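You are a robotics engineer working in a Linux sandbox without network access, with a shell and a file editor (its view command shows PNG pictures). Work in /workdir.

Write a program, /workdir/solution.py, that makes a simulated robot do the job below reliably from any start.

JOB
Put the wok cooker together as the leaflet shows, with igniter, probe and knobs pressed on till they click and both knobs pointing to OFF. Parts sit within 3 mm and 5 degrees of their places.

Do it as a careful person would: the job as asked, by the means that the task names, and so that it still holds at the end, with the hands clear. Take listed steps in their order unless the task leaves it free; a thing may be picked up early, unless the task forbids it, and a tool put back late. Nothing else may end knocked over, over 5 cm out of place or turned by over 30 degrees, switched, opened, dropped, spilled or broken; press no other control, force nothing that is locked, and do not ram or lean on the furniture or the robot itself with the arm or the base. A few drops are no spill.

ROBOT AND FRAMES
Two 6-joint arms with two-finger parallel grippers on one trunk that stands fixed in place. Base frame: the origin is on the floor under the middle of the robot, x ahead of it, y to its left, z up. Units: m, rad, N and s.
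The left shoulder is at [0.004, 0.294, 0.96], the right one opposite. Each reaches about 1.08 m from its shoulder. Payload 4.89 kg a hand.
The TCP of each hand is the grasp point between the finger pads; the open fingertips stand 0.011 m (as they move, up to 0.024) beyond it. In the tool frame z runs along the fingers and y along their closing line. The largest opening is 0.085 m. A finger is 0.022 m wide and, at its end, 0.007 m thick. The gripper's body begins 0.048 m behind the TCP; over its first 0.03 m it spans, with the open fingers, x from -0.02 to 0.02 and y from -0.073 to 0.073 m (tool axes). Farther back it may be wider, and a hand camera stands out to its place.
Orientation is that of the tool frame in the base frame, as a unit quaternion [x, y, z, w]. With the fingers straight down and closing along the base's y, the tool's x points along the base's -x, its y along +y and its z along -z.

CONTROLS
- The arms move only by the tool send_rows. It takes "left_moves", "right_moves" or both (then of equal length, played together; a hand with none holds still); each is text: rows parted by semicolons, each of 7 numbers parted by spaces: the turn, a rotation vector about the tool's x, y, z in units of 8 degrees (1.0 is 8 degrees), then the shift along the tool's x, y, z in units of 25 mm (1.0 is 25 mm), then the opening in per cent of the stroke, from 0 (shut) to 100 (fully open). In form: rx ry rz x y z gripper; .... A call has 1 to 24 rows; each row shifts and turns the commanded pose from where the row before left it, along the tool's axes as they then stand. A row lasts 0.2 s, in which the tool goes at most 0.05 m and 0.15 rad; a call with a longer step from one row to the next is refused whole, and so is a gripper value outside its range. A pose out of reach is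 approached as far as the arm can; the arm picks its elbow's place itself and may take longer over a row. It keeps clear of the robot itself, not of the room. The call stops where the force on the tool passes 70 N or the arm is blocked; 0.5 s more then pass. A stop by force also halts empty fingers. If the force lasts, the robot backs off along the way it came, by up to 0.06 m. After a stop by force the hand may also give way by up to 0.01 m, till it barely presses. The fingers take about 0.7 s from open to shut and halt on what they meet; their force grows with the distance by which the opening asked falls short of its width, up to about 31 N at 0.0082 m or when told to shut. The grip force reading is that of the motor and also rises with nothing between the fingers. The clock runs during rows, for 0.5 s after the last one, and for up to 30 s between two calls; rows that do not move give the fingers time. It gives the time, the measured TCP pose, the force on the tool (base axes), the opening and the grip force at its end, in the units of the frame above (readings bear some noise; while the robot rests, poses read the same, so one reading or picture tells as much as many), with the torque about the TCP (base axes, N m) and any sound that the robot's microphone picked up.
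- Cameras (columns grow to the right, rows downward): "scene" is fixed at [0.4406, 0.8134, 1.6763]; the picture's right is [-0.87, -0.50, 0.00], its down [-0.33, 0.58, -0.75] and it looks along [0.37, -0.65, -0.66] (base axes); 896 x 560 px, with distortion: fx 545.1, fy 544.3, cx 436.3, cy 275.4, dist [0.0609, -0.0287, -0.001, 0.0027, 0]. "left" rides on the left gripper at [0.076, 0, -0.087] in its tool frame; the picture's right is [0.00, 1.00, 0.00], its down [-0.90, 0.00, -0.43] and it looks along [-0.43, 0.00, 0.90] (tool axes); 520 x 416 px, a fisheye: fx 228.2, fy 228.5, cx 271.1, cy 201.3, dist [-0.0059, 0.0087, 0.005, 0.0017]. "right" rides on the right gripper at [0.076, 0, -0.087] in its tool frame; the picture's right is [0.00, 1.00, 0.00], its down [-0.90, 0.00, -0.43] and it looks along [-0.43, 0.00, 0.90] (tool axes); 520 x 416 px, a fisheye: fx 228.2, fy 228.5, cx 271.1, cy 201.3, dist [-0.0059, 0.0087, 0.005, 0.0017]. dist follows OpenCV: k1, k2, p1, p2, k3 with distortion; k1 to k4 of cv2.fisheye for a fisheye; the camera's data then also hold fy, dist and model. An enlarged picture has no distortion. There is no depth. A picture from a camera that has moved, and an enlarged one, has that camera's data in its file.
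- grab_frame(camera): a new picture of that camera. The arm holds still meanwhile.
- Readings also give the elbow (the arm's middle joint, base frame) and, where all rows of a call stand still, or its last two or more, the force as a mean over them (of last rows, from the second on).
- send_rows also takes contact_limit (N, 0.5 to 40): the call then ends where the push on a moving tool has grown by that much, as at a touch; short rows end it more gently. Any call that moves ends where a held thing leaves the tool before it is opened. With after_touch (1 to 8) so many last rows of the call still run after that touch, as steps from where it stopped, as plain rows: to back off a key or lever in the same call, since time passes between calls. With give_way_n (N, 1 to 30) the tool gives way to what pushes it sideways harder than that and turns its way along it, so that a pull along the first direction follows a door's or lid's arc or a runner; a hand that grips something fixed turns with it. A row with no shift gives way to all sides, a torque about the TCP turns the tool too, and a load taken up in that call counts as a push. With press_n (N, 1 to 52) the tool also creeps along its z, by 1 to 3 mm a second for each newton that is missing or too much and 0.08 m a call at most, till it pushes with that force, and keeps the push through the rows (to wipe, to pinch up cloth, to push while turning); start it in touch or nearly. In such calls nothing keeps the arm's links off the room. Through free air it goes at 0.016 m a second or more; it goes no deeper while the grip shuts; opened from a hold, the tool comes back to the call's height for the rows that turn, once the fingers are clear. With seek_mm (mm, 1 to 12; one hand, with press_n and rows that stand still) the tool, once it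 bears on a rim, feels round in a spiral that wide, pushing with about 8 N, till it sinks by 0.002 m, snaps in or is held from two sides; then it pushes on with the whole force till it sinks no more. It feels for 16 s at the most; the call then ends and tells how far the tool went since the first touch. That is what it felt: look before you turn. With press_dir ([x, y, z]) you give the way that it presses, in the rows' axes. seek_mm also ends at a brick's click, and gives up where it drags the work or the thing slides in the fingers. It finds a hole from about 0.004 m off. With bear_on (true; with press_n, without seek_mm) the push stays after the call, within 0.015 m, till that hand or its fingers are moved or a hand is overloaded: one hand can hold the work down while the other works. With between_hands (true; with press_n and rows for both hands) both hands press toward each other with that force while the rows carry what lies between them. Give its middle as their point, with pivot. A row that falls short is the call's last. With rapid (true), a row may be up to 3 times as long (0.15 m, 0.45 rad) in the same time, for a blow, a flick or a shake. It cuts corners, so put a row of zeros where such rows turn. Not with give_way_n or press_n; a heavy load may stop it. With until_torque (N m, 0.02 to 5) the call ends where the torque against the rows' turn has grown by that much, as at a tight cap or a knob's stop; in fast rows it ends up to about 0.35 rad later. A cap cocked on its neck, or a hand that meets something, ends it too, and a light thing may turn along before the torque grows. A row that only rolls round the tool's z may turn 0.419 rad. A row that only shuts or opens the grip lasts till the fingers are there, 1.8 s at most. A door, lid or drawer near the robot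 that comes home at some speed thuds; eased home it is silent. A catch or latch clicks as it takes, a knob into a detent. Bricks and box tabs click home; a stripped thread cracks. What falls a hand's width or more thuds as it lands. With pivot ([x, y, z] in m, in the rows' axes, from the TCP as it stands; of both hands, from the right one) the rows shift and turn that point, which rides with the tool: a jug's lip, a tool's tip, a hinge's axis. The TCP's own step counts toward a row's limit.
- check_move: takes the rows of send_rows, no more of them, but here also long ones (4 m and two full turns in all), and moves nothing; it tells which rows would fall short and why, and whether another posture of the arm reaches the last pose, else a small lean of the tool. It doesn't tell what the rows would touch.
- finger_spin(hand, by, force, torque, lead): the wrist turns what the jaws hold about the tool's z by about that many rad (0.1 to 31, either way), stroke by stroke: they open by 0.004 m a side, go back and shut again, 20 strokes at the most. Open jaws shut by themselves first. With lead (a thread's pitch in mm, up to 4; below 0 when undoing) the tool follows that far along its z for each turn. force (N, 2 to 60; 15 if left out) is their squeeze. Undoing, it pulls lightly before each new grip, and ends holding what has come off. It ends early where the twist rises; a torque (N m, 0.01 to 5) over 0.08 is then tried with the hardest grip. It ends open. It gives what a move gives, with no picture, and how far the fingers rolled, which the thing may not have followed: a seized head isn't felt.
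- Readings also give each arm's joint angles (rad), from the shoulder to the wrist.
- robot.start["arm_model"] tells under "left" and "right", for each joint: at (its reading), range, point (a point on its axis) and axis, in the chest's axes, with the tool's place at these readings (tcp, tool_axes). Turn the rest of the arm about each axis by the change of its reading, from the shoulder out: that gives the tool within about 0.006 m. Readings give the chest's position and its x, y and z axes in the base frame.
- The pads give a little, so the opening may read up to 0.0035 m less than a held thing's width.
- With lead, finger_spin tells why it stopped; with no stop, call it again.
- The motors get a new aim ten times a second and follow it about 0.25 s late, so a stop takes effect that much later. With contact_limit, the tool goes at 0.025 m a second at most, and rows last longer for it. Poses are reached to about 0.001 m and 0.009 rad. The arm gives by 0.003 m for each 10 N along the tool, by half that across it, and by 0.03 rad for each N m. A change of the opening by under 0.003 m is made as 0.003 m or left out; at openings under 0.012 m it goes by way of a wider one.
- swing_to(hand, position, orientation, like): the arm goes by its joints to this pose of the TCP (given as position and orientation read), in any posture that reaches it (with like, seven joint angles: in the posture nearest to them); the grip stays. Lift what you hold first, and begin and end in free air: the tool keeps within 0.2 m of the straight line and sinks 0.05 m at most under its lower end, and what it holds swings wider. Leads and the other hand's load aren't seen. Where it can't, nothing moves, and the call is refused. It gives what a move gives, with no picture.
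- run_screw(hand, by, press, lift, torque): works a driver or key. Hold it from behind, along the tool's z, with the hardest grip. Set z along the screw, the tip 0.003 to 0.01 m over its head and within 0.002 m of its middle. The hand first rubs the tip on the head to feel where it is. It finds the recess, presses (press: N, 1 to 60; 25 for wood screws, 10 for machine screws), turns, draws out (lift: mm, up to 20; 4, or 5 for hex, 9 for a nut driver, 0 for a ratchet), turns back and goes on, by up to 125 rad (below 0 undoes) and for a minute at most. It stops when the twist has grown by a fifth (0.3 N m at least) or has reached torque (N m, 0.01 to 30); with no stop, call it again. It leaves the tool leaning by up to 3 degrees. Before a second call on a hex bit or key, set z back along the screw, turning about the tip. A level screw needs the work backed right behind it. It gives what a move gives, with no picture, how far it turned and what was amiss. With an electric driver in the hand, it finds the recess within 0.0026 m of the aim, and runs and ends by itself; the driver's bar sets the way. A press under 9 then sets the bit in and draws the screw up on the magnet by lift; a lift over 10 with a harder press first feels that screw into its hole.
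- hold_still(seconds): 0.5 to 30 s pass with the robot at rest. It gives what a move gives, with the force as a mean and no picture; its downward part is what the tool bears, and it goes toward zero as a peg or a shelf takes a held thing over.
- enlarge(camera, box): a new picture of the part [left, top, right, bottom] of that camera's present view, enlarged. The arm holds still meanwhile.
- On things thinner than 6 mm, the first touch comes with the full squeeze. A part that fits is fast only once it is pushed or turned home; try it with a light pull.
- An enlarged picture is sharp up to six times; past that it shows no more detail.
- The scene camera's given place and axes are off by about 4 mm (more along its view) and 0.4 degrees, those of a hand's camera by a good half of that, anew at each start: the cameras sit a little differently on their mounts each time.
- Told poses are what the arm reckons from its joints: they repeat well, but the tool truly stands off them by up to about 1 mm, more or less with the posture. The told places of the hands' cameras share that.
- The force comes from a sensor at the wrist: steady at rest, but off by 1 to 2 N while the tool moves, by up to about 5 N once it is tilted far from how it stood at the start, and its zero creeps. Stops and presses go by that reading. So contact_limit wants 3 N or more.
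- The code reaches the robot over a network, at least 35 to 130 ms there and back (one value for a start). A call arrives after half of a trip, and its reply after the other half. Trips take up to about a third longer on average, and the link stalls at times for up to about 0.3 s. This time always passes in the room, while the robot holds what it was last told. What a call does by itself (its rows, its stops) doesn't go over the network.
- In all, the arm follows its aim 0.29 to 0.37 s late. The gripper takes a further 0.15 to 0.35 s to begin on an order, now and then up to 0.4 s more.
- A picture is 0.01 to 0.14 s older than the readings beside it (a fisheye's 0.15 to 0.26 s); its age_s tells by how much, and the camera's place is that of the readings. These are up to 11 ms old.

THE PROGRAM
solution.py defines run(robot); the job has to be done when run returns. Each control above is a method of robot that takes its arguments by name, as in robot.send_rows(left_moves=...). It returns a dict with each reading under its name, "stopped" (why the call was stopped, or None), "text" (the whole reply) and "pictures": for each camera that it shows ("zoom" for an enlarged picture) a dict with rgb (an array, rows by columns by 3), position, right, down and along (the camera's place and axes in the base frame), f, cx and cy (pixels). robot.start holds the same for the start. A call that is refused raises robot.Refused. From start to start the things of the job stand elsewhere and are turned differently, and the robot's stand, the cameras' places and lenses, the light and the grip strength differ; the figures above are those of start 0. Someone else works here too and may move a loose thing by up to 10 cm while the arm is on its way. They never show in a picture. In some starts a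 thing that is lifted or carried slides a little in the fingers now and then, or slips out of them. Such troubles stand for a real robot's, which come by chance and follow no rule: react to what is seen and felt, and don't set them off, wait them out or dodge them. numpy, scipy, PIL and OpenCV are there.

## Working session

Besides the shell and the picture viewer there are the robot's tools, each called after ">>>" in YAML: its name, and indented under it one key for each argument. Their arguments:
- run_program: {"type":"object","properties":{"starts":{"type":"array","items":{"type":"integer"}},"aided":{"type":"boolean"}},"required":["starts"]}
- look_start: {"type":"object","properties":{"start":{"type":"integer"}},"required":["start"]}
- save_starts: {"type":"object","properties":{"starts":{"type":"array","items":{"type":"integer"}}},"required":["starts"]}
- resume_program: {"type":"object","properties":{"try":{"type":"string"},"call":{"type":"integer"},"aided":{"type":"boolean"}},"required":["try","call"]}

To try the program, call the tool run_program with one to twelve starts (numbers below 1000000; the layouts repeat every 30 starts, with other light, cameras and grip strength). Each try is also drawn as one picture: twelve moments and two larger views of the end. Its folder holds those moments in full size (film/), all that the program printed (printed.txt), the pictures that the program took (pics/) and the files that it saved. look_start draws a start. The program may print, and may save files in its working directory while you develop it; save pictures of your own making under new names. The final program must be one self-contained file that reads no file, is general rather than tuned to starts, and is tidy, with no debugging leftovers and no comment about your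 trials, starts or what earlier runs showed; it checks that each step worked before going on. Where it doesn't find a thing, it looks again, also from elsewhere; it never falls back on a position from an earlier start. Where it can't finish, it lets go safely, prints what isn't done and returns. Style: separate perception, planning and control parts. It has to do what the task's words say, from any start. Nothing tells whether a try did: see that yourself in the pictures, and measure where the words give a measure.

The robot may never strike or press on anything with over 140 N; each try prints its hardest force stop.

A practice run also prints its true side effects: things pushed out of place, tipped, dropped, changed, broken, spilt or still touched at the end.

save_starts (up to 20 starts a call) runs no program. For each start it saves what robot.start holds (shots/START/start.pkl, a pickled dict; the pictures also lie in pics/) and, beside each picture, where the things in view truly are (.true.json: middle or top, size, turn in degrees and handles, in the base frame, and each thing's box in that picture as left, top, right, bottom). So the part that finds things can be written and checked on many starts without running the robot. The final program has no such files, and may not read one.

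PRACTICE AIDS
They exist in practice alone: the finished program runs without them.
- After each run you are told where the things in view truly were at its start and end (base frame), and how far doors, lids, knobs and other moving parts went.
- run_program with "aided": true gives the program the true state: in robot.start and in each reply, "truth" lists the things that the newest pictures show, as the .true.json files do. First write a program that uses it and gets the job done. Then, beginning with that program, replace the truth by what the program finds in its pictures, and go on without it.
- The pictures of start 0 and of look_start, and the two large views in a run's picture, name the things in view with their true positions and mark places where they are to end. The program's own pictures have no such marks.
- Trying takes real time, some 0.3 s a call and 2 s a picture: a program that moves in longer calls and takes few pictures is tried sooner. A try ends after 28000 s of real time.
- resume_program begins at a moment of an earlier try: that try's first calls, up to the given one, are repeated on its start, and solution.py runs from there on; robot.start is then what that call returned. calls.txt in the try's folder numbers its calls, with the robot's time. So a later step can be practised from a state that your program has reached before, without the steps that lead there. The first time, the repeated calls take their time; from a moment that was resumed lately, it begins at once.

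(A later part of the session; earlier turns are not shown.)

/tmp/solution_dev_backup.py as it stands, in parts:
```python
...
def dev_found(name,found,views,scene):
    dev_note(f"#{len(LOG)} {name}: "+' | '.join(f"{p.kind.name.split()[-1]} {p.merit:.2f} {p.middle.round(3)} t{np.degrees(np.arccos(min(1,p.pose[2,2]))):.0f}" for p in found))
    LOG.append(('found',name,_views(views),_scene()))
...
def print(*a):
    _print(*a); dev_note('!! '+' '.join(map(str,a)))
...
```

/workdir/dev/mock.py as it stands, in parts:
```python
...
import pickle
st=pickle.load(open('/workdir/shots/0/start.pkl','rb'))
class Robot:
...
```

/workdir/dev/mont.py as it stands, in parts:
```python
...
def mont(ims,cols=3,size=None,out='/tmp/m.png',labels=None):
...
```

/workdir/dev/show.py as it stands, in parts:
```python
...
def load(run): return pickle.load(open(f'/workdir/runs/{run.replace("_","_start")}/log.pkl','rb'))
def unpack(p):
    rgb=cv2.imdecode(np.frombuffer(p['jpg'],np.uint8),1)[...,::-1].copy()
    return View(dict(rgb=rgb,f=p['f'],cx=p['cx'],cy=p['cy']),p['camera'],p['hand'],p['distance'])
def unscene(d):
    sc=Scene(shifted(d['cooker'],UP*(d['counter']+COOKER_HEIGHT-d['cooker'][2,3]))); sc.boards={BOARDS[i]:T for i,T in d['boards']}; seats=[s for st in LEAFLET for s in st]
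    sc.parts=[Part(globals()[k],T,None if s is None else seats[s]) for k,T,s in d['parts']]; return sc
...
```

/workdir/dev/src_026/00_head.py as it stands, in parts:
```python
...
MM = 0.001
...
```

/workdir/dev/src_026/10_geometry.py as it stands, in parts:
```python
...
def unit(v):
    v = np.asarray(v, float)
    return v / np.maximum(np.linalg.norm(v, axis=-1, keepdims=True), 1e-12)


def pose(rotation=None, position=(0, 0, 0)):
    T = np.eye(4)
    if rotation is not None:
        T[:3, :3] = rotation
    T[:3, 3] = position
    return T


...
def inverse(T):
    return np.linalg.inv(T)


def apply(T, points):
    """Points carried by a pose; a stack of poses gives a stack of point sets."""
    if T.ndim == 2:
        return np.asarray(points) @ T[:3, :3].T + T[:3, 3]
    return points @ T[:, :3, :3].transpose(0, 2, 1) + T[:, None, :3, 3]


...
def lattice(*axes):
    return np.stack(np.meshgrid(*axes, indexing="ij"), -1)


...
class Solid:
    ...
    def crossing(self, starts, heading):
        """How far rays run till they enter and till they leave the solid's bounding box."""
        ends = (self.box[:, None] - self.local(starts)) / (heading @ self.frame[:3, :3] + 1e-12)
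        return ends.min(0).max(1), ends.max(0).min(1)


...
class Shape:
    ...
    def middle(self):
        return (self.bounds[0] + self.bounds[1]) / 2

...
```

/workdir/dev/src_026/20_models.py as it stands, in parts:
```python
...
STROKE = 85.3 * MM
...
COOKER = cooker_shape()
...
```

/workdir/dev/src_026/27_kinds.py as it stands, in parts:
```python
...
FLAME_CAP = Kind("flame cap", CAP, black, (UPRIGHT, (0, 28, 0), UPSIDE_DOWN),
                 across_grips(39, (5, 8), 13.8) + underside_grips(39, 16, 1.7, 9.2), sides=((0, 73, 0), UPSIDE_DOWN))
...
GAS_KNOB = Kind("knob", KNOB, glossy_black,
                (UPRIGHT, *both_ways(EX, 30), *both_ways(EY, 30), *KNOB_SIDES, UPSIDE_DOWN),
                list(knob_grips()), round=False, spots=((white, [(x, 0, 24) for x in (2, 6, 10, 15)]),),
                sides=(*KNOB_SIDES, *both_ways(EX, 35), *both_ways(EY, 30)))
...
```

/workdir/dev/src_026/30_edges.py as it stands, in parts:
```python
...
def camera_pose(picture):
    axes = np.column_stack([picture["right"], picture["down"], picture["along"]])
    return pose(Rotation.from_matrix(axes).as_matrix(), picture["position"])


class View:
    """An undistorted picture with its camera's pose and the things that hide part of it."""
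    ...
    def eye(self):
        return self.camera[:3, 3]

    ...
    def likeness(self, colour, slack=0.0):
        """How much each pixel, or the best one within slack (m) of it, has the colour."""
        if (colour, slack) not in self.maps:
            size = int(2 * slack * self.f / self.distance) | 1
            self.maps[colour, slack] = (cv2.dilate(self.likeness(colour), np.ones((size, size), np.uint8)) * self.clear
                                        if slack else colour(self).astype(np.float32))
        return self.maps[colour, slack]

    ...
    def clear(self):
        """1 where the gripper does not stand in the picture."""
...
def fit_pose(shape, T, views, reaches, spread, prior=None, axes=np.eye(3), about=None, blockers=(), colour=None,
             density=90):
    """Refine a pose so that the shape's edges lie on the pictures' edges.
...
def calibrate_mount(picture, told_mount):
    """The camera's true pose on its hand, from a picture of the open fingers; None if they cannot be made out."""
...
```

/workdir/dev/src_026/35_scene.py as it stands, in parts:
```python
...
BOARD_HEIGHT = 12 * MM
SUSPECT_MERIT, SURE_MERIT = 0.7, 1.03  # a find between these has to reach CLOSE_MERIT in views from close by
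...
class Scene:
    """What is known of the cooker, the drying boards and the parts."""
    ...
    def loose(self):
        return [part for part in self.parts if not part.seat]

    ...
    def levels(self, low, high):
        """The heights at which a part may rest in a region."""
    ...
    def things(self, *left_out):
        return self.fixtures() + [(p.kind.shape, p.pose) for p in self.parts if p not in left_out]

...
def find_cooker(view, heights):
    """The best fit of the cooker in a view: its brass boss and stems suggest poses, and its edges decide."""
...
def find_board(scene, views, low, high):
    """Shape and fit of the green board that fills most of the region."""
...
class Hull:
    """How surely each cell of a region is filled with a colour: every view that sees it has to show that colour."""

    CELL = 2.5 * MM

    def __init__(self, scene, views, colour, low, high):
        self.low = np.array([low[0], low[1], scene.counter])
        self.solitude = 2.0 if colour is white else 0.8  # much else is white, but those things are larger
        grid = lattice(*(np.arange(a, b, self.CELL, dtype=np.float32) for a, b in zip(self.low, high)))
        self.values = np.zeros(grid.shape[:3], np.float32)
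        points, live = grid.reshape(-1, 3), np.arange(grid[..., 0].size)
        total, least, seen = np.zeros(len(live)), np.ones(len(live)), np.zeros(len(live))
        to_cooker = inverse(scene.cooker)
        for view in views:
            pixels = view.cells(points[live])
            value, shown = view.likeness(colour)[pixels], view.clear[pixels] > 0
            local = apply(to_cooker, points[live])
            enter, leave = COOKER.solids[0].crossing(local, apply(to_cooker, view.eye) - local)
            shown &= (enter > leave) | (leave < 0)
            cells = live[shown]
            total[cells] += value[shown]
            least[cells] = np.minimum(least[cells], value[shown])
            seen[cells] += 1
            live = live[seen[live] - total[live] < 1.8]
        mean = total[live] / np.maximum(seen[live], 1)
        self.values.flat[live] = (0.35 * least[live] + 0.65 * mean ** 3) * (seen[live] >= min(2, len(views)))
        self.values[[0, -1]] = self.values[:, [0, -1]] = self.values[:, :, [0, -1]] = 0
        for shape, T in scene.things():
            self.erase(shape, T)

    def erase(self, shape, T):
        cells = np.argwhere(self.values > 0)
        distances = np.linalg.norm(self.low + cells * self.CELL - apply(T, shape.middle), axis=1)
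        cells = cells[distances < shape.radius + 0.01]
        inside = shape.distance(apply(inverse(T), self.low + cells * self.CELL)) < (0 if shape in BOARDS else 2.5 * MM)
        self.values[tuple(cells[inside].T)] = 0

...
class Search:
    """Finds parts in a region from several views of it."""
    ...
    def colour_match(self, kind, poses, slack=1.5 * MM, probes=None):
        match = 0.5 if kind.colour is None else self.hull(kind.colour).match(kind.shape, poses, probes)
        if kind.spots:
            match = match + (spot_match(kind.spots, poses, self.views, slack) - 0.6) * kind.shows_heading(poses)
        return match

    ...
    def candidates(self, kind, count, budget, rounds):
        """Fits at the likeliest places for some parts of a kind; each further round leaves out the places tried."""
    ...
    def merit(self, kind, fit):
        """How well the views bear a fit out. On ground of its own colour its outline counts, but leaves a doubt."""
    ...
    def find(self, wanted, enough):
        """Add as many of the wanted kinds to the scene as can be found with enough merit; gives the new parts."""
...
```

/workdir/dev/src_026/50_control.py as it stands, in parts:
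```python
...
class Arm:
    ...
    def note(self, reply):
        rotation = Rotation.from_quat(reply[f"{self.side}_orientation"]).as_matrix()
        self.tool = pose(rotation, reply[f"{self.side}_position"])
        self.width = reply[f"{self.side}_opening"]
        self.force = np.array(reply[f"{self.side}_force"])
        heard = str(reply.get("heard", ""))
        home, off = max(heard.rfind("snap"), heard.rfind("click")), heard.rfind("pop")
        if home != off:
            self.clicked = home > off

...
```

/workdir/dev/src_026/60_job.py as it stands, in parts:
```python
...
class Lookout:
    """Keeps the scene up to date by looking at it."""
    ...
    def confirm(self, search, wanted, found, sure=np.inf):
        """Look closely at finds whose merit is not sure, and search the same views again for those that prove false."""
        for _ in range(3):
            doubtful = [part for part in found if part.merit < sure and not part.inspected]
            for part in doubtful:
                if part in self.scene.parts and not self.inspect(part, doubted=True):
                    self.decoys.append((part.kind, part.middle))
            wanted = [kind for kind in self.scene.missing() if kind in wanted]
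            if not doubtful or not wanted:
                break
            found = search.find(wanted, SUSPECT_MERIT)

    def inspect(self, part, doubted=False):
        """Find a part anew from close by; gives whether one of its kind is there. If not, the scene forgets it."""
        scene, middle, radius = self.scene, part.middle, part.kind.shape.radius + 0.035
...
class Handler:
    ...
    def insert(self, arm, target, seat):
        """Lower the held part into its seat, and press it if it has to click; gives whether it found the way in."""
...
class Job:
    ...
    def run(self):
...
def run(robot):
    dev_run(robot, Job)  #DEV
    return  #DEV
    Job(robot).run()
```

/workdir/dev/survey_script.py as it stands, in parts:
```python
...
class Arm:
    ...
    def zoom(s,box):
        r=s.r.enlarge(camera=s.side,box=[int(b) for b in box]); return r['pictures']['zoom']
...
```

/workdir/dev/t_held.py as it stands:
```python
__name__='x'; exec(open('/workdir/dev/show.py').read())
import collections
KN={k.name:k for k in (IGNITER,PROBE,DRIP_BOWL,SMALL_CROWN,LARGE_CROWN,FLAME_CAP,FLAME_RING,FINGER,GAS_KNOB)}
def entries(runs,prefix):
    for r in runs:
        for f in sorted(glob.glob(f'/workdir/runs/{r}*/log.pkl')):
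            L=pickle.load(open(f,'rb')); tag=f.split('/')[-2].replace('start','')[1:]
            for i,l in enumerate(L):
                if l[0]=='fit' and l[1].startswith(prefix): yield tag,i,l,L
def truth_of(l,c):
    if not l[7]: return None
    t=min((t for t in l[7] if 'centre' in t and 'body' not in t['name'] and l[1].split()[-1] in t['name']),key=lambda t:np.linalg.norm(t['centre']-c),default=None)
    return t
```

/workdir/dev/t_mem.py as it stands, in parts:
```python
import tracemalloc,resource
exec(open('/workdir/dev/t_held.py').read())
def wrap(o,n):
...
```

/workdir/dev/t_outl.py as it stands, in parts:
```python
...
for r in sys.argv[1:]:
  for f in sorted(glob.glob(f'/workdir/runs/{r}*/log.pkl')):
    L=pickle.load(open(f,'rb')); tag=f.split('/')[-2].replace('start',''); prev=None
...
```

```bash
cd /workdir; python3 - <<'E'
def sub(path, a, b, n=1):
    path='src/'+path
    s=open(path).read(); assert s.count(a)==n,(path,a,s.count(a)); open(path,'w').write(s.replace(a,b))
S='35_scene.py'
s=open('src/'+S).read()
a=s.index("        grid = lattice(*(np.arange(a, b, self.CELL, dtype=np.float32)"); b=s.index("    def erase(self, shape, T):")
new='''        xs, ys, zs = (np.arange(a, b, self.CELL, dtype=np.float32) for a, b in zip(self.low, high))
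        slabs = np.array_split(xs, len(xs) * len(ys) * len(zs) // self.BATCH + 1)
        values = [self.filled(scene, views, colour, lattice(x, ys, zs).reshape(-1, 3)) for x in slabs]
        self.values = np.concatenate(values).reshape(len(xs), len(ys), len(zs))
        self.values[[0, -1]] = self.values[:, [0, -1]] = self.values[:, :, [0, -1]] = 0
        for shape, T in scene.things():
            self.erase(shape, T)

    @staticmethod
    def filled(scene, views, colour, points):
        """The value at each of the points; views in which the hand or the cooker hides a point do not count."""
        live, to_cooker = np.arange(len(points)), inverse(scene.cooker)
        total, least, seen = np.zeros(len(live)), np.ones(len(live)), np.zeros(len(live))
        for view in views:
            pixels = view.cells(points[live])
            value, shown = view.likeness(colour)[pixels], view.clear[pixels] > 0
            local = apply(to_cooker, points[live])
            enter, leave = COOKER.solids[0].crossing(local, apply(to_cooker, view.eye) - local)
            shown &= (enter > leave) | (leave < 0)
            cells = live[shown]
            total[cells] += value[shown]
            least[cells] = np.minimum(least[cells], value[shown])
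            seen[cells] += 1
            live = live[seen[live] - total[live] < 1.8]
        values, mean = np.zeros(len(points), np.float32), total[live] / np.maximum(seen[live], 1)
        values[live] = (0.35 * least[live] + 0.65 * mean ** 3) * (seen[live] >= min(2, len(views)))
        return values

'''
open('src/'+S,'w').write(s[:a]+new+s[b:])
sub(S,'''    CELL = 2.5 * MM

    def __init__(self, scene, views, colour, low, high):''','''    CELL = 2.5 * MM
    BATCH = 50000  # cells worked on at a time, to spare memory

    def __init__(self, scene, views, colour, low, high):''')
E
time python3 dev/t_mem.py 025_4250; ls runs/026_start5171/pics | wc -l; ls runs/026_start5171/pics | head -30
```

```text
right 8 {'fit_pose': 14, 'find_board': 33, '__init__': 37, 'probe_points': 17, 'resting_poses': 37, 'looks': 23, 'merit': 0, 'find': 78} now 75 maxrss 229 (520, 520, 3)
left 5 {'fit_pose': 1, 'find_board': 23, 'resting_poses': 19, 'looks': 31, '__init__': 19, 'probe_points': 36, 'merit': 36, 'find': 77} now 56 maxrss 233 (520, 520, 3)
396
000_left.json
000_left.png
000_right.json
000_right.png
000_scene.json
000_scene.png
002_zoom.json
002_zoom.png
003_zoom.json
003_zoom.png
007_zoom.json
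007_zoom.png
011_zoom.json
011_zoom.png
012_zoom.json
012_zoom.png
015_zoom.json
015_zoom.png
017_zoom.json
017_zoom.png
020_zoom.json
020_zoom.png
024_zoom.json
024_zoom.png
027_zoom.json
027_zoom.png
029_zoom.json
029_zoom.png
032_zoom.json
032_zoom.png
real	0m17.096s
user	0m18.221s
sys	0m0.321s
```

View /workdir/runs/026_start5171/film.png

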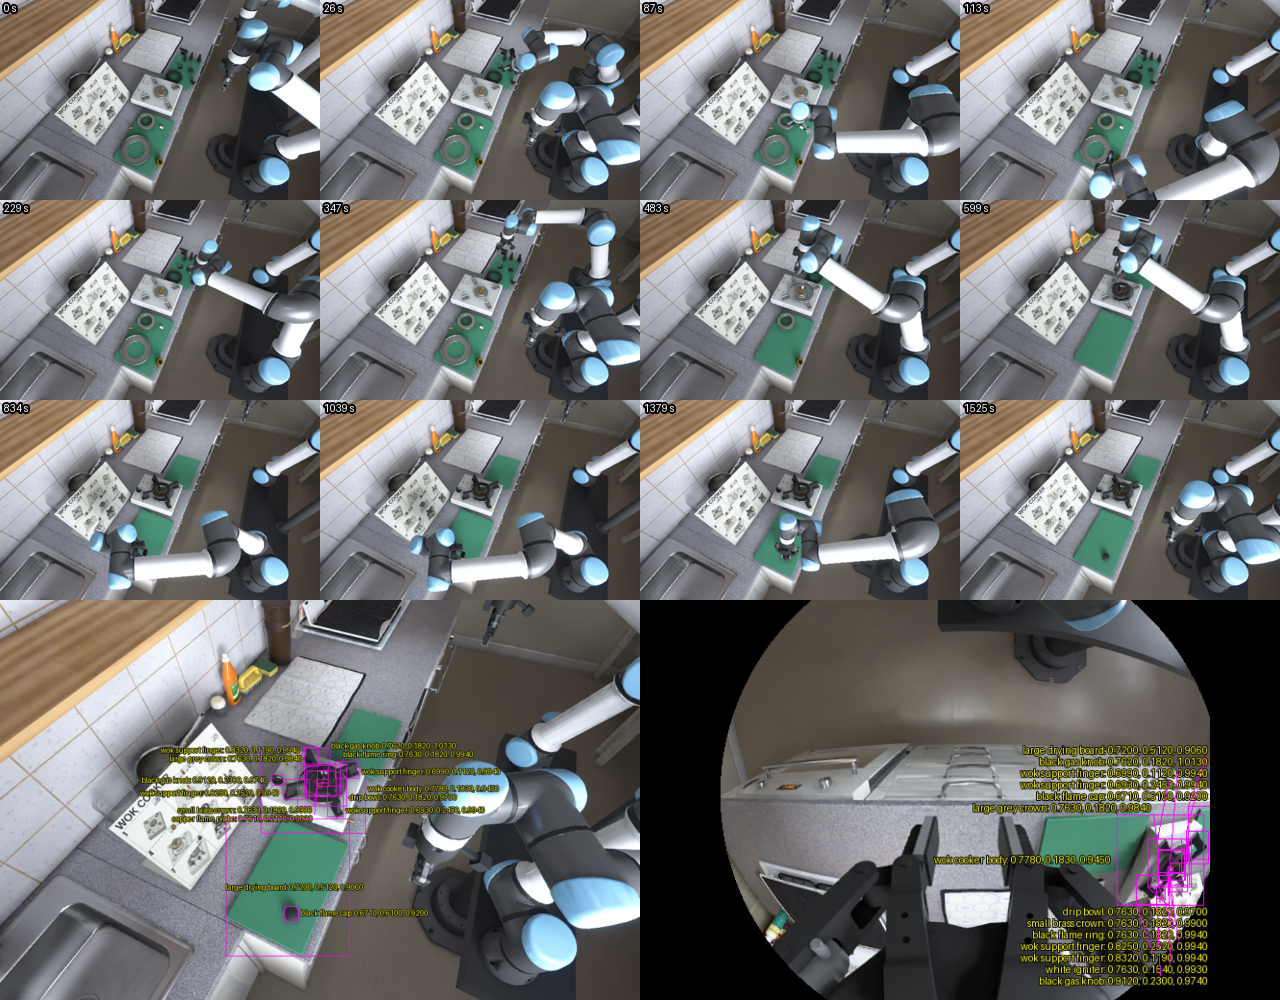

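```bash
cd /workdir; cat runs/026_start5171/pics/024_zoom.json; echo; cat dev/mont.py; for s in 5171 5140; do ls runs/026_start$s/pics/*zoom.png | head -24 | xargs -n1 basename | tr '\n' ' '; echo; done; python3 - <<'E'
import cv2,glob,sys
sys.path.insert(0,'/workdir/dev')
from mont import mont
ims=[]
for s in (5171,5140):
    for f in sorted(glob.glob(f'/workdir/runs/026_start{s}/pics/*zoom.png'))[3:9]:
        im=cv2.imread(f); cv2.putText(im,f'{s} '+f.split('/')[-1],(5,22),0,.7,(0,255,255),2); ims.append(im)
mont(ims,4,400)
E
```

```text
{"position": [0.711, 0.5132, 1.3158], "right": [0.8658, 0.5005, -0.0061], "down": [0.4826, -0.8313, 0.2757], "along": [0.1329, -0.2417, -0.9612], "f": 320.1, "cx": 256.0, "cy": 409.5, "age_s": 0.223}
import cv2,numpy as np,sys
def mont(ims,cols=3,size=None,out='/tmp/m.png',labels=None):
    ims=[cv2.imread(i) if isinstance(i,str) else i for i in ims]
    if size: ims=[cv2.resize(i,None,fx=size/max(i.shape[:2]),fy=size/max(i.shape[:2]),interpolation=cv2.INTER_AREA) for i in ims]
    h=max(i.shape[0] for i in ims); w=max(i.shape[1] for i in ims)
    rows=(len(ims)+cols-1)//cols
    M=np.zeros((rows*h,cols*w,3),np.uint8)
    for k,i in enumerate(ims):
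        y,x=k//cols*h,k%cols*w
        M[y:y+i.shape[0],x:x+i.shape[1]]=i
        if labels: cv2.putText(M,str(labels[k]),(x+3,y+16),0,0.55,(0,0,255),2)
    cv2.imwrite(out,M)
if __name__=='__main__':
    fs=sys.argv[3:]
    mont(fs,int(sys.argv[1]),int(sys.argv[2]) or None,labels=[f.split('/')[-1][:-4] for f in fs])
002_zoom.png 003_zoom.png 007_zoom.png 011_zoom.png 012_zoom.png 015_zoom.png 017_zoom.png 020_zoom.png 024_zoom.png 027_zoom.png 029_zoom.png 032_zoom.png 034_zoom.png 037_zoom.png 039_zoom.png 042_zoom.png 045_zoom.png 047_zoom.png 049_zoom.png 052_zoom.png 054_zoom.png 057_zoom.png 059_zoom.png 062_zoom.png 
002_zoom.png 003_zoom.png 007_zoom.png 011_zoom.png 012_zoom.png 015_zoom.png 017_zoom.png 020_zoom.png 024_zoom.png 027_zoom.png 029_zoom.png 032_zoom.png 034_zoom.png 037_zoom.png 039_zoom.png 042_zoom.png 045_zoom.png 047_zoom.png 049_zoom.png 052_zoom.png 054_zoom.png 056_zoom.png 059_zoom.png 061_zoom.png 
```

View /tmp/m.png

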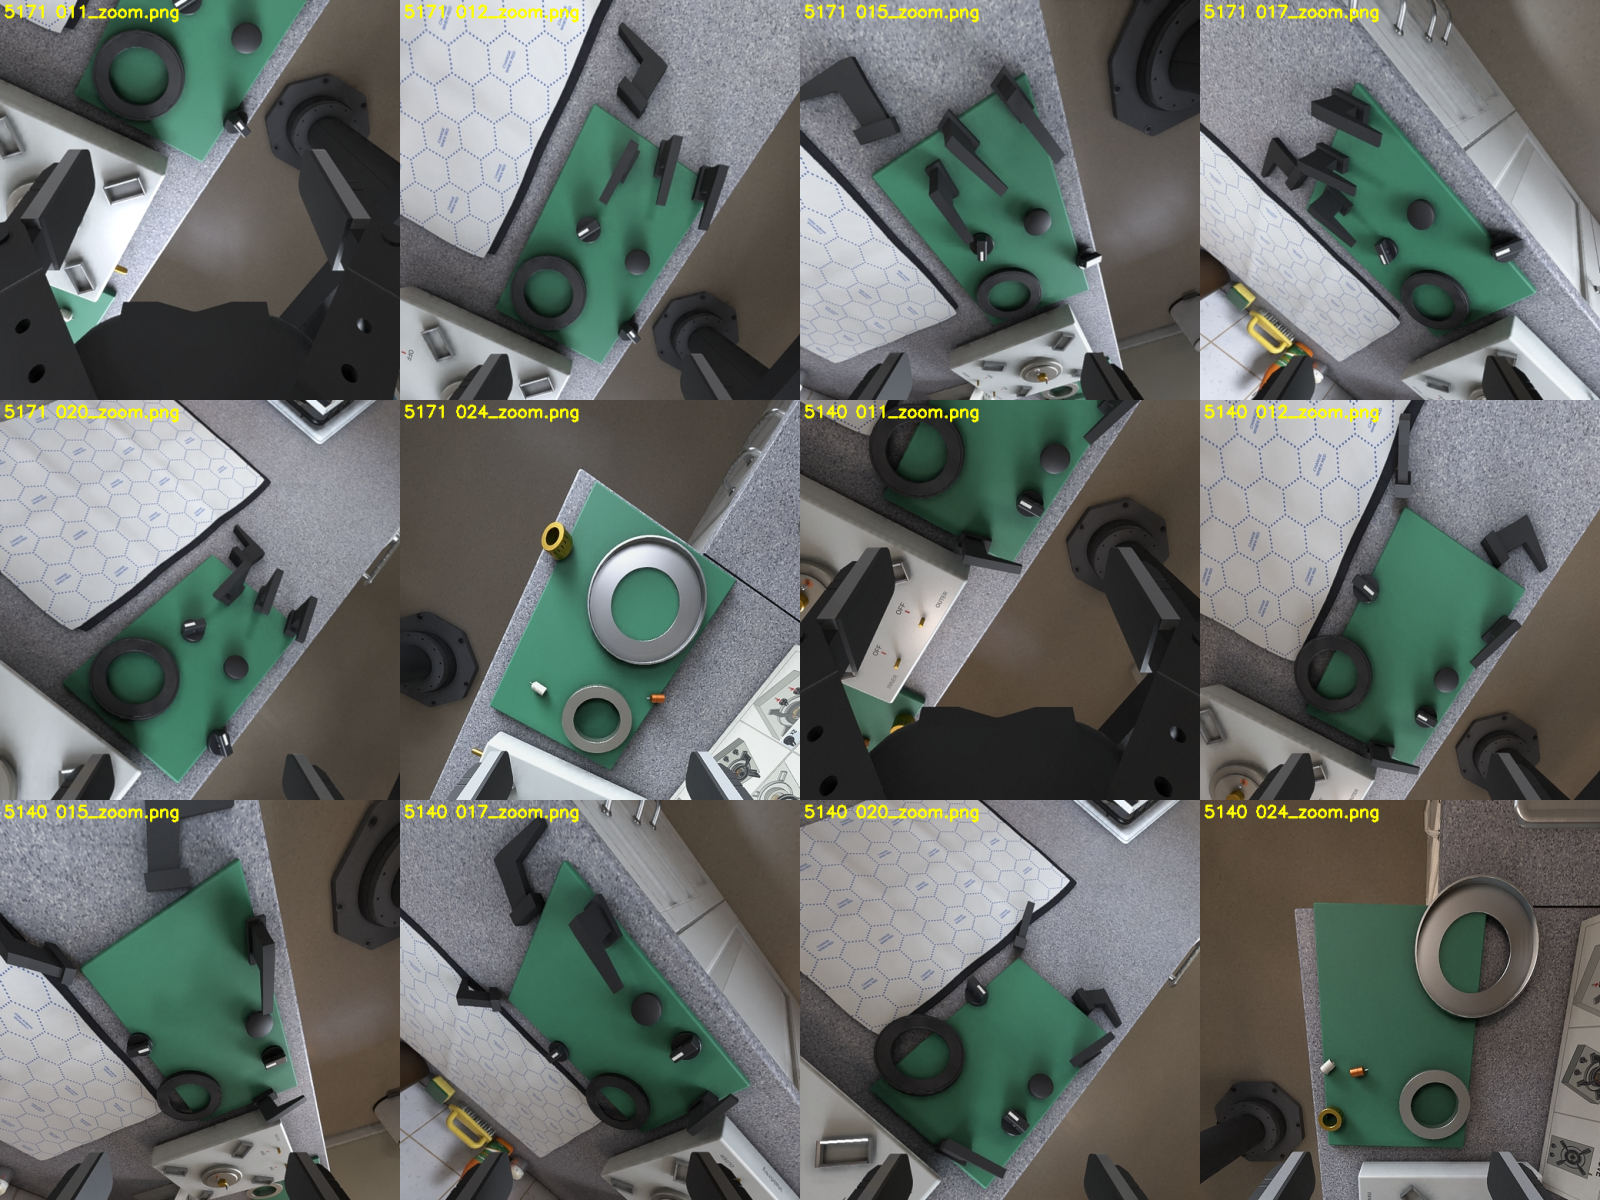

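```bash
cd /workdir; cat > dev/replay.py <<'E'
"""views from the pics folder of a try"""
exec(open('/workdir/dev/t_held.py').read())
_st=pickle.load(open('/workdir/shots/0/start.pkl','rb'))
TOLD={k:inverse(pose(Rotation.from_quat(_st[k+'_orientation']).as_matrix(),_st[k+'_position']))@camera_pose(_st['pictures'][k]) for k in('left','right')}
def pic(run,n):
    f=f'/workdir/runs/{run.replace("_","_start")}/pics/{n:03d}_zoom'; d=json.load(open(f+'.json')); d['rgb']=cv2.imread(f+'.png')[...,::-1].copy(); return d
def numbers(run): return [int(f.split('/')[-1][:3]) for f in sorted(glob.glob(f'/workdir/runs/{run.replace("_","_start")}/pics/*zoom.png'))]
@lru_cache(None)
def mount(run,side): return calibrate_mount(pic(run,numbers(run)[0 if side=='left' else 3]),TOLD[side])
def view(run,n,side,distance,width=STROKE):
    p=pic(run,n); tool=camera_pose(p)@inverse(TOLD[side]); return View(p,tool@mount(run,side),(tool,width),distance)
def survey(run,verbose=True):
    N=numbers(run); v=view(run,N[1],'left',.3); fit=find_cooker(v,(.94,.96,.98))
    sc=Scene(fit_pose(COOKER,fit.pose,[v,view(run,N[2],'left',.3)],np.array([6,3,2,1])*MM,(.02,(.002,.002,.1)),density=200).pose)
    views=[view(run,n,'right',.4) for n in N[4:8]]
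    c=sc.middle+np.array([(-0.28,-0.1,0),(0.2,-0.62,0)]); b=find_board(sc,views,c.min(0),c.max(0)); sc.boards[b[0]]=b[1].pose
    return sc,views,Search(sc,views,c.min(0),c.max(0),(sc.counter,sc.counter+BOARD_HEIGHT)),list(Lookout.BOARD_LOADS[1])
def tilt(T): return np.degrees(np.arccos(np.clip(T[2,2],-1,1)))
E
cat > /tmp/a.py <<'E'
exec(open('/workdir/dev/replay.py').read())
for run in('026_5171','026_5140'):
    sc,views,S,wanted=survey(run)
    for kind in (FLAME_CAP,GAS_KNOB):
        for k,fit in S.candidates(kind,wanted.count(kind),1600,1):
            print('   cand',k.name,apply(fit.pose,k.shape.middle).round(3),'t%.0f m%.2f c%.2f s%.2f o%.2f col%.2f'%(tilt(fit.pose),S.merit(k,fit),fit.contour,fit.support,fit.outline,np.squeeze(S.colour_match(k,fit.pose[None]))))
    for p in S.find(wanted,SUSPECT_MERIT): print(run,p.kind.name,p.middle.round(3),'t%.0f m%.2f'%(tilt(p.pose),p.merit))
E
python3 /tmp/a.py
```

```text
   cand flame cap [ 0.644 -0.153  0.919] t1 m1.55 c0.79 s0.69 o0.81 col0.76
   cand flame cap [ 0.644 -0.153  0.919] t1 m1.53 c0.79 s0.70 o0.81 col0.74
   cand flame cap [ 0.644 -0.153  0.919] t20 m1.35 c0.66 s0.56 o0.67 col0.70
   cand flame cap [ 0.644 -0.153  0.924] t179 m1.18 c0.58 s0.49 o0.60 col0.70
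   cand knob [ 0.734 -0.156  0.923] t3 m1.86 c0.57 s0.49 o0.64 col1.29
   cand knob [ 0.734 -0.156  0.923] t0 m1.86 c0.57 s0.49 o0.63 col1.30
   cand knob [ 0.734 -0.156  0.923] t3 m1.86 c0.57 s0.50 o0.64 col1.29
   cand knob [ 0.734 -0.156  0.923] t3 m1.86 c0.57 s0.50 o0.64 col1.29
   cand knob [ 0.734 -0.156  0.923] t2 m1.84 c0.56 s0.48 o0.63 col1.28
   cand knob [ 0.588 -0.046  0.919] t30 m1.44 c0.50 s0.46 o0.64 col0.94
026_5171 knob [ 0.734 -0.156  0.923] t0 m1.86
026_5171 flame cap [ 0.644 -0.153  0.919] t0 m1.55
026_5171 support finger [ 0.612 -0.274  0.943] t0 m1.50
026_5171 support finger [ 0.732 -0.238  0.944] t0 m1.47
026_5171 support finger [ 0.679 -0.271  0.943] t0 m1.45
026_5171 knob [ 0.588 -0.046  0.919] t30 m1.44
026_5171 support finger [ 0.783 -0.364  0.907] t94 m1.44
026_5171 flame ring [ 0.741 -0.036  0.917] t0 m1.21
   cand flame cap [ 0.678 -0.163  0.917] t170 m1.17 c0.47 s0.42 o0.55 col0.72
   cand flame cap [ 0.683 -0.233  0.919] t1 m1.47 c0.75 s0.65 o0.78 col0.72
   cand flame cap [ 0.678 -0.163  0.912] t7 m1.04 c0.60 s0.53 o0.66 col0.58
   cand flame cap [ 0.683 -0.233  0.919] t1 m1.44 c0.75 s0.65 o0.77 col0.69
   cand knob [ 0.678 -0.162  0.922] t3 m1.88 c0.59 s0.50 o0.67 col1.29
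   cand knob [ 0.678 -0.162  0.922] t3 m1.88 c0.59 s0.49 o0.67 col1.29
   cand knob [ 0.678 -0.162  0.922] t3 m1.88 c0.59 s0.49 o0.67 col1.29
   cand knob [ 0.678 -0.162  0.922] t3 m1.88 c0.59 s0.50 o0.67 col1.29
   cand knob [ 0.856 -0.286  0.922] t3 m1.52 c0.48 s0.45 o0.67 col1.03
   cand knob [ 0.855 -0.286  0.923] t1 m1.52 c0.49 s0.44 o0.66 col1.03
026_5140 knob [ 0.678 -0.162  0.922] t0 m1.88
026_5140 knob [ 0.855 -0.286  0.923] t0 m1.53
026_5140 support finger [ 0.661 -0.312  0.943] t0 m1.49
026_5140 support finger [ 0.69  -0.438  0.908] t94 m1.47
026_5140 flame cap [ 0.683 -0.232  0.919] t0 m1.48
026_5140 flame ring [ 0.843 -0.149  0.916] t0 m1.16
026_5140 support finger [ 0.694 -0.08   0.943] t0 m1.13
026_5140 support finger [ 0.887 -0.45   0.921] t45 m1.12
```

```bash
cd /workdir; python3 - <<'E'
import cv2,glob,sys,json
sys.path.insert(0,'/workdir/dev')
from mont import mont
t={int(l.split()[0]):l.split()[1] for l in open('/workdir/runs/026_start5171/calls.txt') if l[0].isdigit()}
ims=[]
for f in sorted(glob.glob(f'/workdir/runs/026_start5171/pics/*zoom.png'))[12:72]:
    n=int(f.split('/')[-1][:3]); im=cv2.imread(f); cv2.putText(im,f'{n} {t[n]}',(5,52),0,1.8,(0,255,255),4); ims.append(im)
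mont(ims,10,170)
E
```

```text
(no output)
```

View /tmp/m.png

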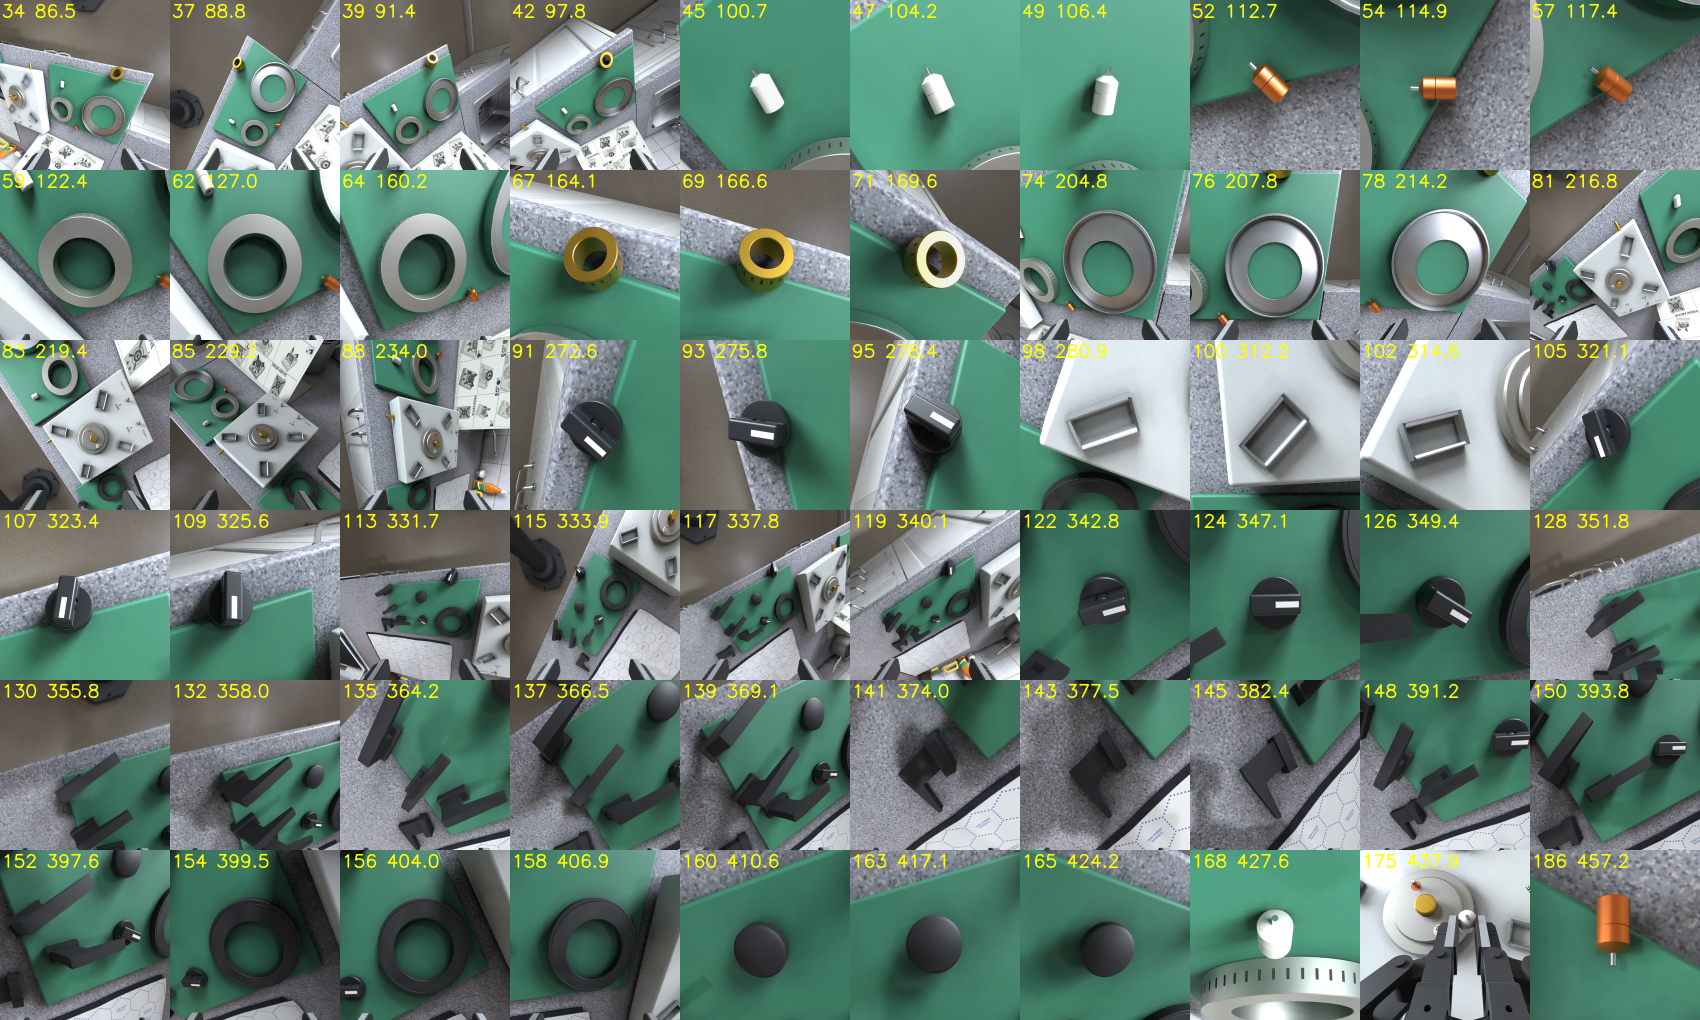

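```bash
cd /workdir; grep -n '#DEV' src/*.py | cut -c1-210
```

```text
src/30_edges.py:174:    count: int = 0  #DEV
src/30_edges.py:218:    return Fit(T, agreements[0].mean(), *agreements[:, contour].sum(1) / max(contour.sum(), 1), len(contour))  #DEV
src/50_control.py:57:            dev_reply(self, reply, options, len(rows), miss)  #DEV
src/50_control.py:106:            dev_note(f"off press {(self.force - unloaded).round()} z{(self.tool[2, 3] - floor) * 1000:.1f}")  #DEV
src/50_control.py:120:        dev_truth(reply)  #DEV
src/60_job.py:29:        dev_fit("cooker", COOKER, fit, views)  #DEV
src/60_job.py:37:        dev_fit("follow", COOKER, fit, views, scene.cooker)  #DEV
src/60_job.py:54:            dev_found("left" if sign > 0 else "right", search.find(wanted, SUSPECT_MERIT), views, scene)  #DEV
src/60_job.py:89:        dev_found("inspect", found, views, scene)  #DEV
src/60_job.py:111:        dev_found("comb", found, views, scene)  #DEV
src/60_job.py:148:        dev_fit("cooker check", COOKER, Fit(scene.cooker), views, scene.cooker)  #DEV
src/60_job.py:153:            dev_fit("check " + part.kind.name, part.kind.shape, fit, views, target)  #DEV
src/60_job.py:187:        dev_fit("pick " + part.kind.name, part.kind.shape, fit, [view], part.pose)  #DEV
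src/60_job.py:201:            dev_note(f"touch off {((arm.tool - tool)[:3, 3] * 1000).round(1)}")  #DEV
src/60_job.py:209:        dev_note(f"expected {part.middle.round(3)}")  #DEV
src/60_job.py:225:        dev_note(f"grip {grip.width * 1000:.1f} reads {arm.width * 1000:.1f}")  #DEV
src/60_job.py:252:        dev_fit("held " + kind.name, kind.shape, fit, [view], arm.tool @ held)  #DEV
src/60_job.py:258:            dev_fit("assembly", COOKER, assembly, [view], self.scene.cooker)  #DEV
src/60_job.py:270:            dev_note(f"off {((arm.tool - goal)[:3, 3] * 1000).round(1)}")  #DEV
src/60_job.py:377:                dev_note(f"== nudge {nudge.part.kind.name} {nudge.side} {nudge.part.middle.round(3)} {(nudge.shift * 1000).round()} cost {nudge.cost:.1f}")  #DEV
src/60_job.py:381:                dev_move(move)  #DEV
src/60_job.py:433:    dev_run(robot, Job)  #DEV
src/60_job.py:434:    return  #DEV
```

```bash
cd /workdir; python3 - <<'E'
def sub(path, a, b, n=1):
    path='src/'+path
    s=open(path).read(); assert s.count(a)==n,(path,a,s.count(a)); open(path,'w').write(s.replace(a,b))
sub('60_job.py','''            dev_found("left" if sign > 0 else "right", search.find(wanted, SUSPECT_MERIT), views, scene)  #DEV
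            self.confirm(search, wanted, scene.loose(), SURE_MERIT)
''','''            found = search.find(wanted, SUSPECT_MERIT)
            dev_found("left" if sign > 0 else "right", found, views, scene)  #DEV
            self.confirm(search, wanted, found, SURE_MERIT)
''')
E
cat > dev/t_rival.py <<'E'
exec(open('/workdir/dev/replay.py').read())
def centre(views):
    rays=[unit(v.camera[:3,:3]@[*((v.size/2-v.centre)/v.f),1]) for v in views]
    return np.linalg.solve(sum(np.eye(3)-np.outer(u,u) for u in rays),sum((np.eye(3)-np.outer(u,u))@v.eye for u,v in zip(rays,views)))
def both(tag,sc,views):
    m=centre(views); R=.057; out=[]
    sc.parts=[p for p in sc.parts if np.linalg.norm(p.middle-m)>.025]
    for k in(FLAME_CAP,GAS_KNOB):
        S=Search(sc,views,m-R,m+R,sc.levels(m-R,m+R))
        c=[(S.merit(k,f),f) for _,f in S.candidates(k,1,1600,1) if np.linalg.norm(apply(f.pose,k.shape.middle)-m)<.025]
        if c: mm,f=max(c,key=lambda x:x[0]); out.append(f'{k.name[-4:]} m{mm:.2f} t{tilt(f.pose):3.0f} s{f.support:.2f}')
        else: out.append('none')
    print(tag,m.round(3),' | '.join(out),flush=True)
if 'rival' in sys.argv[0]:
  sc=survey('026_5171')[0]
  for ns,side in(((91,93,95),'left'),((105,107,109),'left'),((122,124,126),'right'),((160,163,165),'right')):
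    both(f'5171 {ns}',sc,[view('026_5171',n,side,.2) for n in ns])
  for r in sys.argv[1:]:
    for f in sorted(glob.glob(f'/workdir/runs/{r}*/log.pkl')):
        L=pickle.load(open(f,'rb')); tag=f.split('/')[-2].replace('start','')
        for i,l in enumerate(L):
            if l[0]=='found' and l[1]=='inspect':
                sc=unscene(l[3]); views=[unpack(p) for p in l[2]]; m=centre(views)
                p=[p for p in sc.parts if np.linalg.norm(p.middle-m)<.025 and p.kind in(FLAME_CAP,GAS_KNOB)]
                if p: both(f'{tag} #{i} {p[0].kind.name[-4:]} t{tilt(p[0].pose):3.0f}',sc,views)
E
export OMP_NUM_THREADS=1 OPENBLAS_NUM_THREADS=1; python3 dev/t_rival.py 024 025 > /tmp/r1.txt 2>&1 & python3 dev/t_rival.py 021 022 > /tmp/r2.txt 2>&1; wait; cat /tmp/r1.txt; tail -n +5 /tmp/r2.txt
```

```text
5171 (91, 93, 95) [ 0.593 -0.045  0.912]  cap m0.37 t 15 s0.31 | knob m1.37 t 28 s0.39
5171 (105, 107, 109) [ 0.586 -0.031  0.93 ]  cap m0.58 t 21 s0.26 | knob m1.47 t 28 s0.41
5171 (122, 124, 126) [ 0.729 -0.153  0.916]  cap m0.88 t  6 s0.34 | knob m1.78 t  0 s0.47
5171 (160, 163, 165) [ 0.638 -0.152  0.907]  cap m1.57 t  0 s0.73 | knob m1.18 t179 s0.59
024_15 #12 knob t 32 [0.552 0.054 0.918]  cap m0.54 t 38 s0.25 | knob m1.01 t 33 s0.36
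024_15 #116  cap t180 [ 0.586 -0.09   0.917]  cap m1.46 t  0 s0.69 | knob m0.68 t157 s0.25
024_15 #156 knob t  0 [ 0.586 -0.02   0.917]  cap m0.89 t  5 s0.37 | knob m1.64 t  1 s0.42
024_17 #83  cap t180 [ 0.528 -0.149  0.917]  cap m1.43 t179 s0.51 | none
024_17 #135 knob t 93 [ 0.542 -0.08   0.927]  cap m-0.02 t 74 s0.16 | knob m1.04 t 93 s0.37
024_17 #151 knob t179 [ 0.542 -0.08   0.921]  cap m1.05 t  4 s0.49 | knob m1.40 t179 s0.52
024_17 #174 knob t126 [ 0.541 -0.076  0.918]  cap m0.89 t 43 s0.33 | knob m1.36 t126 s0.46
024_17 #179 knob t 29 [ 0.483 -0.148  0.914]  cap m0.77 t 32 s0.31 | knob m1.41 t 29 s0.37
024_17 #219 knob t  0 [ 0.575 -0.132  0.927]  cap m0.88 t  5 s0.43 | knob m1.75 t  1 s0.44
024_2 #72  cap t180 [ 0.583 -0.276  0.911]  cap m1.54 t  0 s0.72 | knob m0.46 t135 s0.25
024_2 #88  cap t  0 [ 0.598 -0.253  0.926]  cap m1.55 t  0 s0.73 | knob m1.16 t178 s0.53
024_2 #127 knob t 93 [ 0.541 -0.228  0.927]  cap m-0.08 t 74 s0.14 | knob m1.22 t 93 s0.42
024_2 #169 knob t  0 [ 0.543 -0.171  0.932]  cap m0.98 t  3 s0.46 | knob m1.76 t  0 s0.45
024_8 #107  cap t180 [ 0.727 -0.081  0.911]  cap m1.46 t180 s0.54 | knob m0.27 t137 s0.23
024_8 #125  cap t 18 [0.777 0.217 0.977]  cap m1.47 t 18 s0.65 | knob m1.05 t162 s0.53
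024_8 #276 knob t  0 [0.752 0.265 0.985]  cap m0.41 t 17 s0.31 | knob m1.23 t  1 s0.41
025_4037 #245 knob t 29 [ 0.485 -0.145  0.918]  cap m0.74 t 32 s0.24 | knob m1.45 t 29 s0.37
025_4175 #13  cap t 37 [ 0.77  -0.297  0.91 ]  cap m0.98 t 37 s0.31 | none
025_4250 #294 knob t  0 [0.78  0.05  0.974]  cap m0.73 t 20 s0.29 | knob m1.43 t  1 s0.43
025_4317 #269 knob t 32 [ 0.533 -0.189  0.92 ]  cap m0.60 t 30 s0.26 | knob m1.39 t 32 s0.32
021_1051 #262 knob t 30 [ 0.497 -0.334  0.915]  cap m0.87 t 32 s0.33 | knob m1.46 t 30 s0.39
021_1241 #251 knob t 28 [ 0.585 -0.042  0.916]  cap m0.56 t 30 s0.21 | knob m1.39 t 27 s0.34
021_1337 #249 knob t 29 [ 0.483 -0.147  0.917]  cap m0.88 t 33 s0.29 | knob m1.42 t 29 s0.38
021_2105 #13  cap t 38 [ 0.773 -0.294  0.909]  cap m0.98 t 38 s0.36 | knob m-0.69 t115 s0.14
021_2205 #218 knob t 33 [0.554 0.058 0.916]  cap m0.70 t 36 s0.29 | knob m1.14 t 33 s0.38
022_2173 #336 knob t  0 [ 0.609 -0.34   0.922]  cap m0.73 t  5 s0.33 | knob m1.80 t  1 s0.47
022_2173 #340 knob t  1 [ 0.609 -0.338  0.92 ]  cap m0.84 t  4 s0.36 | knob m1.82 t  1 s0.47
022_2173 #344 knob t  1 [ 0.609 -0.337  0.92 ]  cap m0.84 t  5 s0.34 | knob m1.82 t  1 s0.47
022_2173 #350 knob t  1 [ 0.609 -0.342  0.92 ]  cap m0.76 t  5 s0.33 | knob m1.80 t  0 s0.46
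022_2173 #354 knob t  0 [ 0.608 -0.34   0.921]  cap m0.76 t  5 s0.34 | knob m1.77 t  1 s0.46
022_2173 #360 knob t  1 [ 0.609 -0.342  0.922]  cap m0.72 t 10 s0.32 | knob m1.80 t  0 s0.46
022_2173 #364 knob t  0 [ 0.609 -0.34   0.92 ]  cap m0.83 t  5 s0.36 | knob m1.79 t  1 s0.47
022_2173 #370 knob t  1 [ 0.609 -0.342  0.92 ]  cap m0.80 t 13 s0.30 | knob m1.79 t  0 s0.46
022_2173 #374 knob t  0 [ 0.609 -0.34   0.92 ]  cap m0.80 t  8 s0.35 | knob m1.81 t  1 s0.47
022_2173 #380 knob t  1 [ 0.609 -0.342  0.921]  cap m0.72 t  6 s0.32 | knob m1.79 t  1 s0.46
022_2173 #384 knob t  0 [ 0.608 -0.34   0.92 ]  cap m0.81 t  5 s0.33 | knob m1.79 t  1 s0.47
022_2173 #390 knob t  1 [ 0.609 -0.342  0.922]  cap m0.78 t  5 s0.33 | knob m1.80 t  0 s0.47
022_2173 #394 knob t  0 [ 0.608 -0.34   0.921]  cap m0.82 t  9 s0.34 | knob m1.78 t  1 s0.47
022_2173 #400 knob t  1 [ 0.609 -0.342  0.92 ]  cap m0.76 t  5 s0.33 | knob m1.81 t  0 s0.47
022_2173 #404 knob t  0 [ 0.609 -0.34   0.92 ]  cap m0.84 t  5 s0.34 | knob m1.78 t  1 s0.46
022_2173 #410 knob t  1 [ 0.609 -0.342  0.92 ]  cap m0.76 t  5 s0.33 | knob m1.80 t  1 s0.46
022_2173 #414 knob t  0 [ 0.609 -0.34   0.92 ]  cap m0.82 t  4 s0.36 | knob m1.78 t  1 s0.46
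022_2173 #420 knob t  0 [ 0.609 -0.342  0.92 ]  cap m0.75 t  5 s0.34 | knob m1.80 t  0 s0.47
022_2173 #424 knob t  0 [ 0.609 -0.34   0.92 ]  cap m0.85 t  5 s0.34 | knob m1.80 t  1 s0.47
022_2173 #430 knob t  1 [ 0.609 -0.342  0.921]  cap m0.72 t  5 s0.32 | knob m1.80 t  0 s0.46
022_2173 #434 knob t  0 [ 0.609 -0.34   0.919]  cap m0.86 t  5 s0.35 | knob m1.80 t  1 s0.47
022_2173 #440 knob t  1 [ 0.609 -0.342  0.921]  cap m0.71 t  5 s0.32 | knob m1.80 t  0 s0.46
022_2173 #444 knob t  0 [ 0.609 -0.34   0.919]  cap m0.85 t  3 s0.38 | knob m1.80 t  1 s0.47
022_2173 #450 knob t  1 [ 0.609 -0.342  0.921]  cap m0.81 t  9 s0.35 | knob m1.80 t  0 s0.46
022_2173 #454 knob t  0 [ 0.609 -0.34   0.92 ]  cap m0.72 t  5 s0.33 | knob m1.81 t  1 s0.47
022_2173 #460 knob t  1 [ 0.609 -0.342  0.92 ]  cap m0.85 t  4 s0.36 | knob m1.80 t  0 s0.47
022_2173 #464 knob t  0 [ 0.609 -0.34   0.92 ]  cap m0.83 t  5 s0.34 | knob m1.81 t  1 s0.47
022_2173 #470 knob t  1 [ 0.609 -0.342  0.92 ]  cap m0.75 t  5 s0.33 | knob m1.81 t  0 s0.46
022_2173 #474 knob t  0 [ 0.609 -0.34   0.92 ]  cap m0.86 t  4 s0.34 | knob m1.80 t  1 s0.47
022_2173 #480 knob t  1 [ 0.609 -0.342  0.921]  cap m0.82 t  5 s0.35 | knob m1.80 t  0 s0.47
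022_2173 #484 knob t  0 [ 0.609 -0.34   0.921]  cap m0.86 t  5 s0.35 | knob m1.79 t  1 s0.47
022_2173 #490 knob t  1 [ 0.609 -0.342  0.921]  cap m0.81 t  5 s0.36 | knob m1.80 t  1 s0.47
022_2173 #494 knob t  0 [ 0.609 -0.34   0.921]  cap m0.84 t  5 s0.36 | knob m1.78 t  1 s0.47
022_3001 #227 knob t 30 [ 0.499 -0.335  0.915]  cap m0.86 t 32 s0.35 | knob m1.52 t 30 s0.39
022_3096 #162  cap t 39 [ 0.584 -0.06   0.907]  cap m1.32 t 39 s0.59 | knob m1.07 t142 s0.42
022_3225 #255 knob t 33 [0.552 0.059 0.915]  cap m0.69 t 37 s0.26 | knob m1.12 t 33 s0.36
022_3257 #231 knob t 29 [ 0.484 -0.148  0.917]  cap m0.85 t 32 s0.34 | knob m1.40 t 29 s0.39
```

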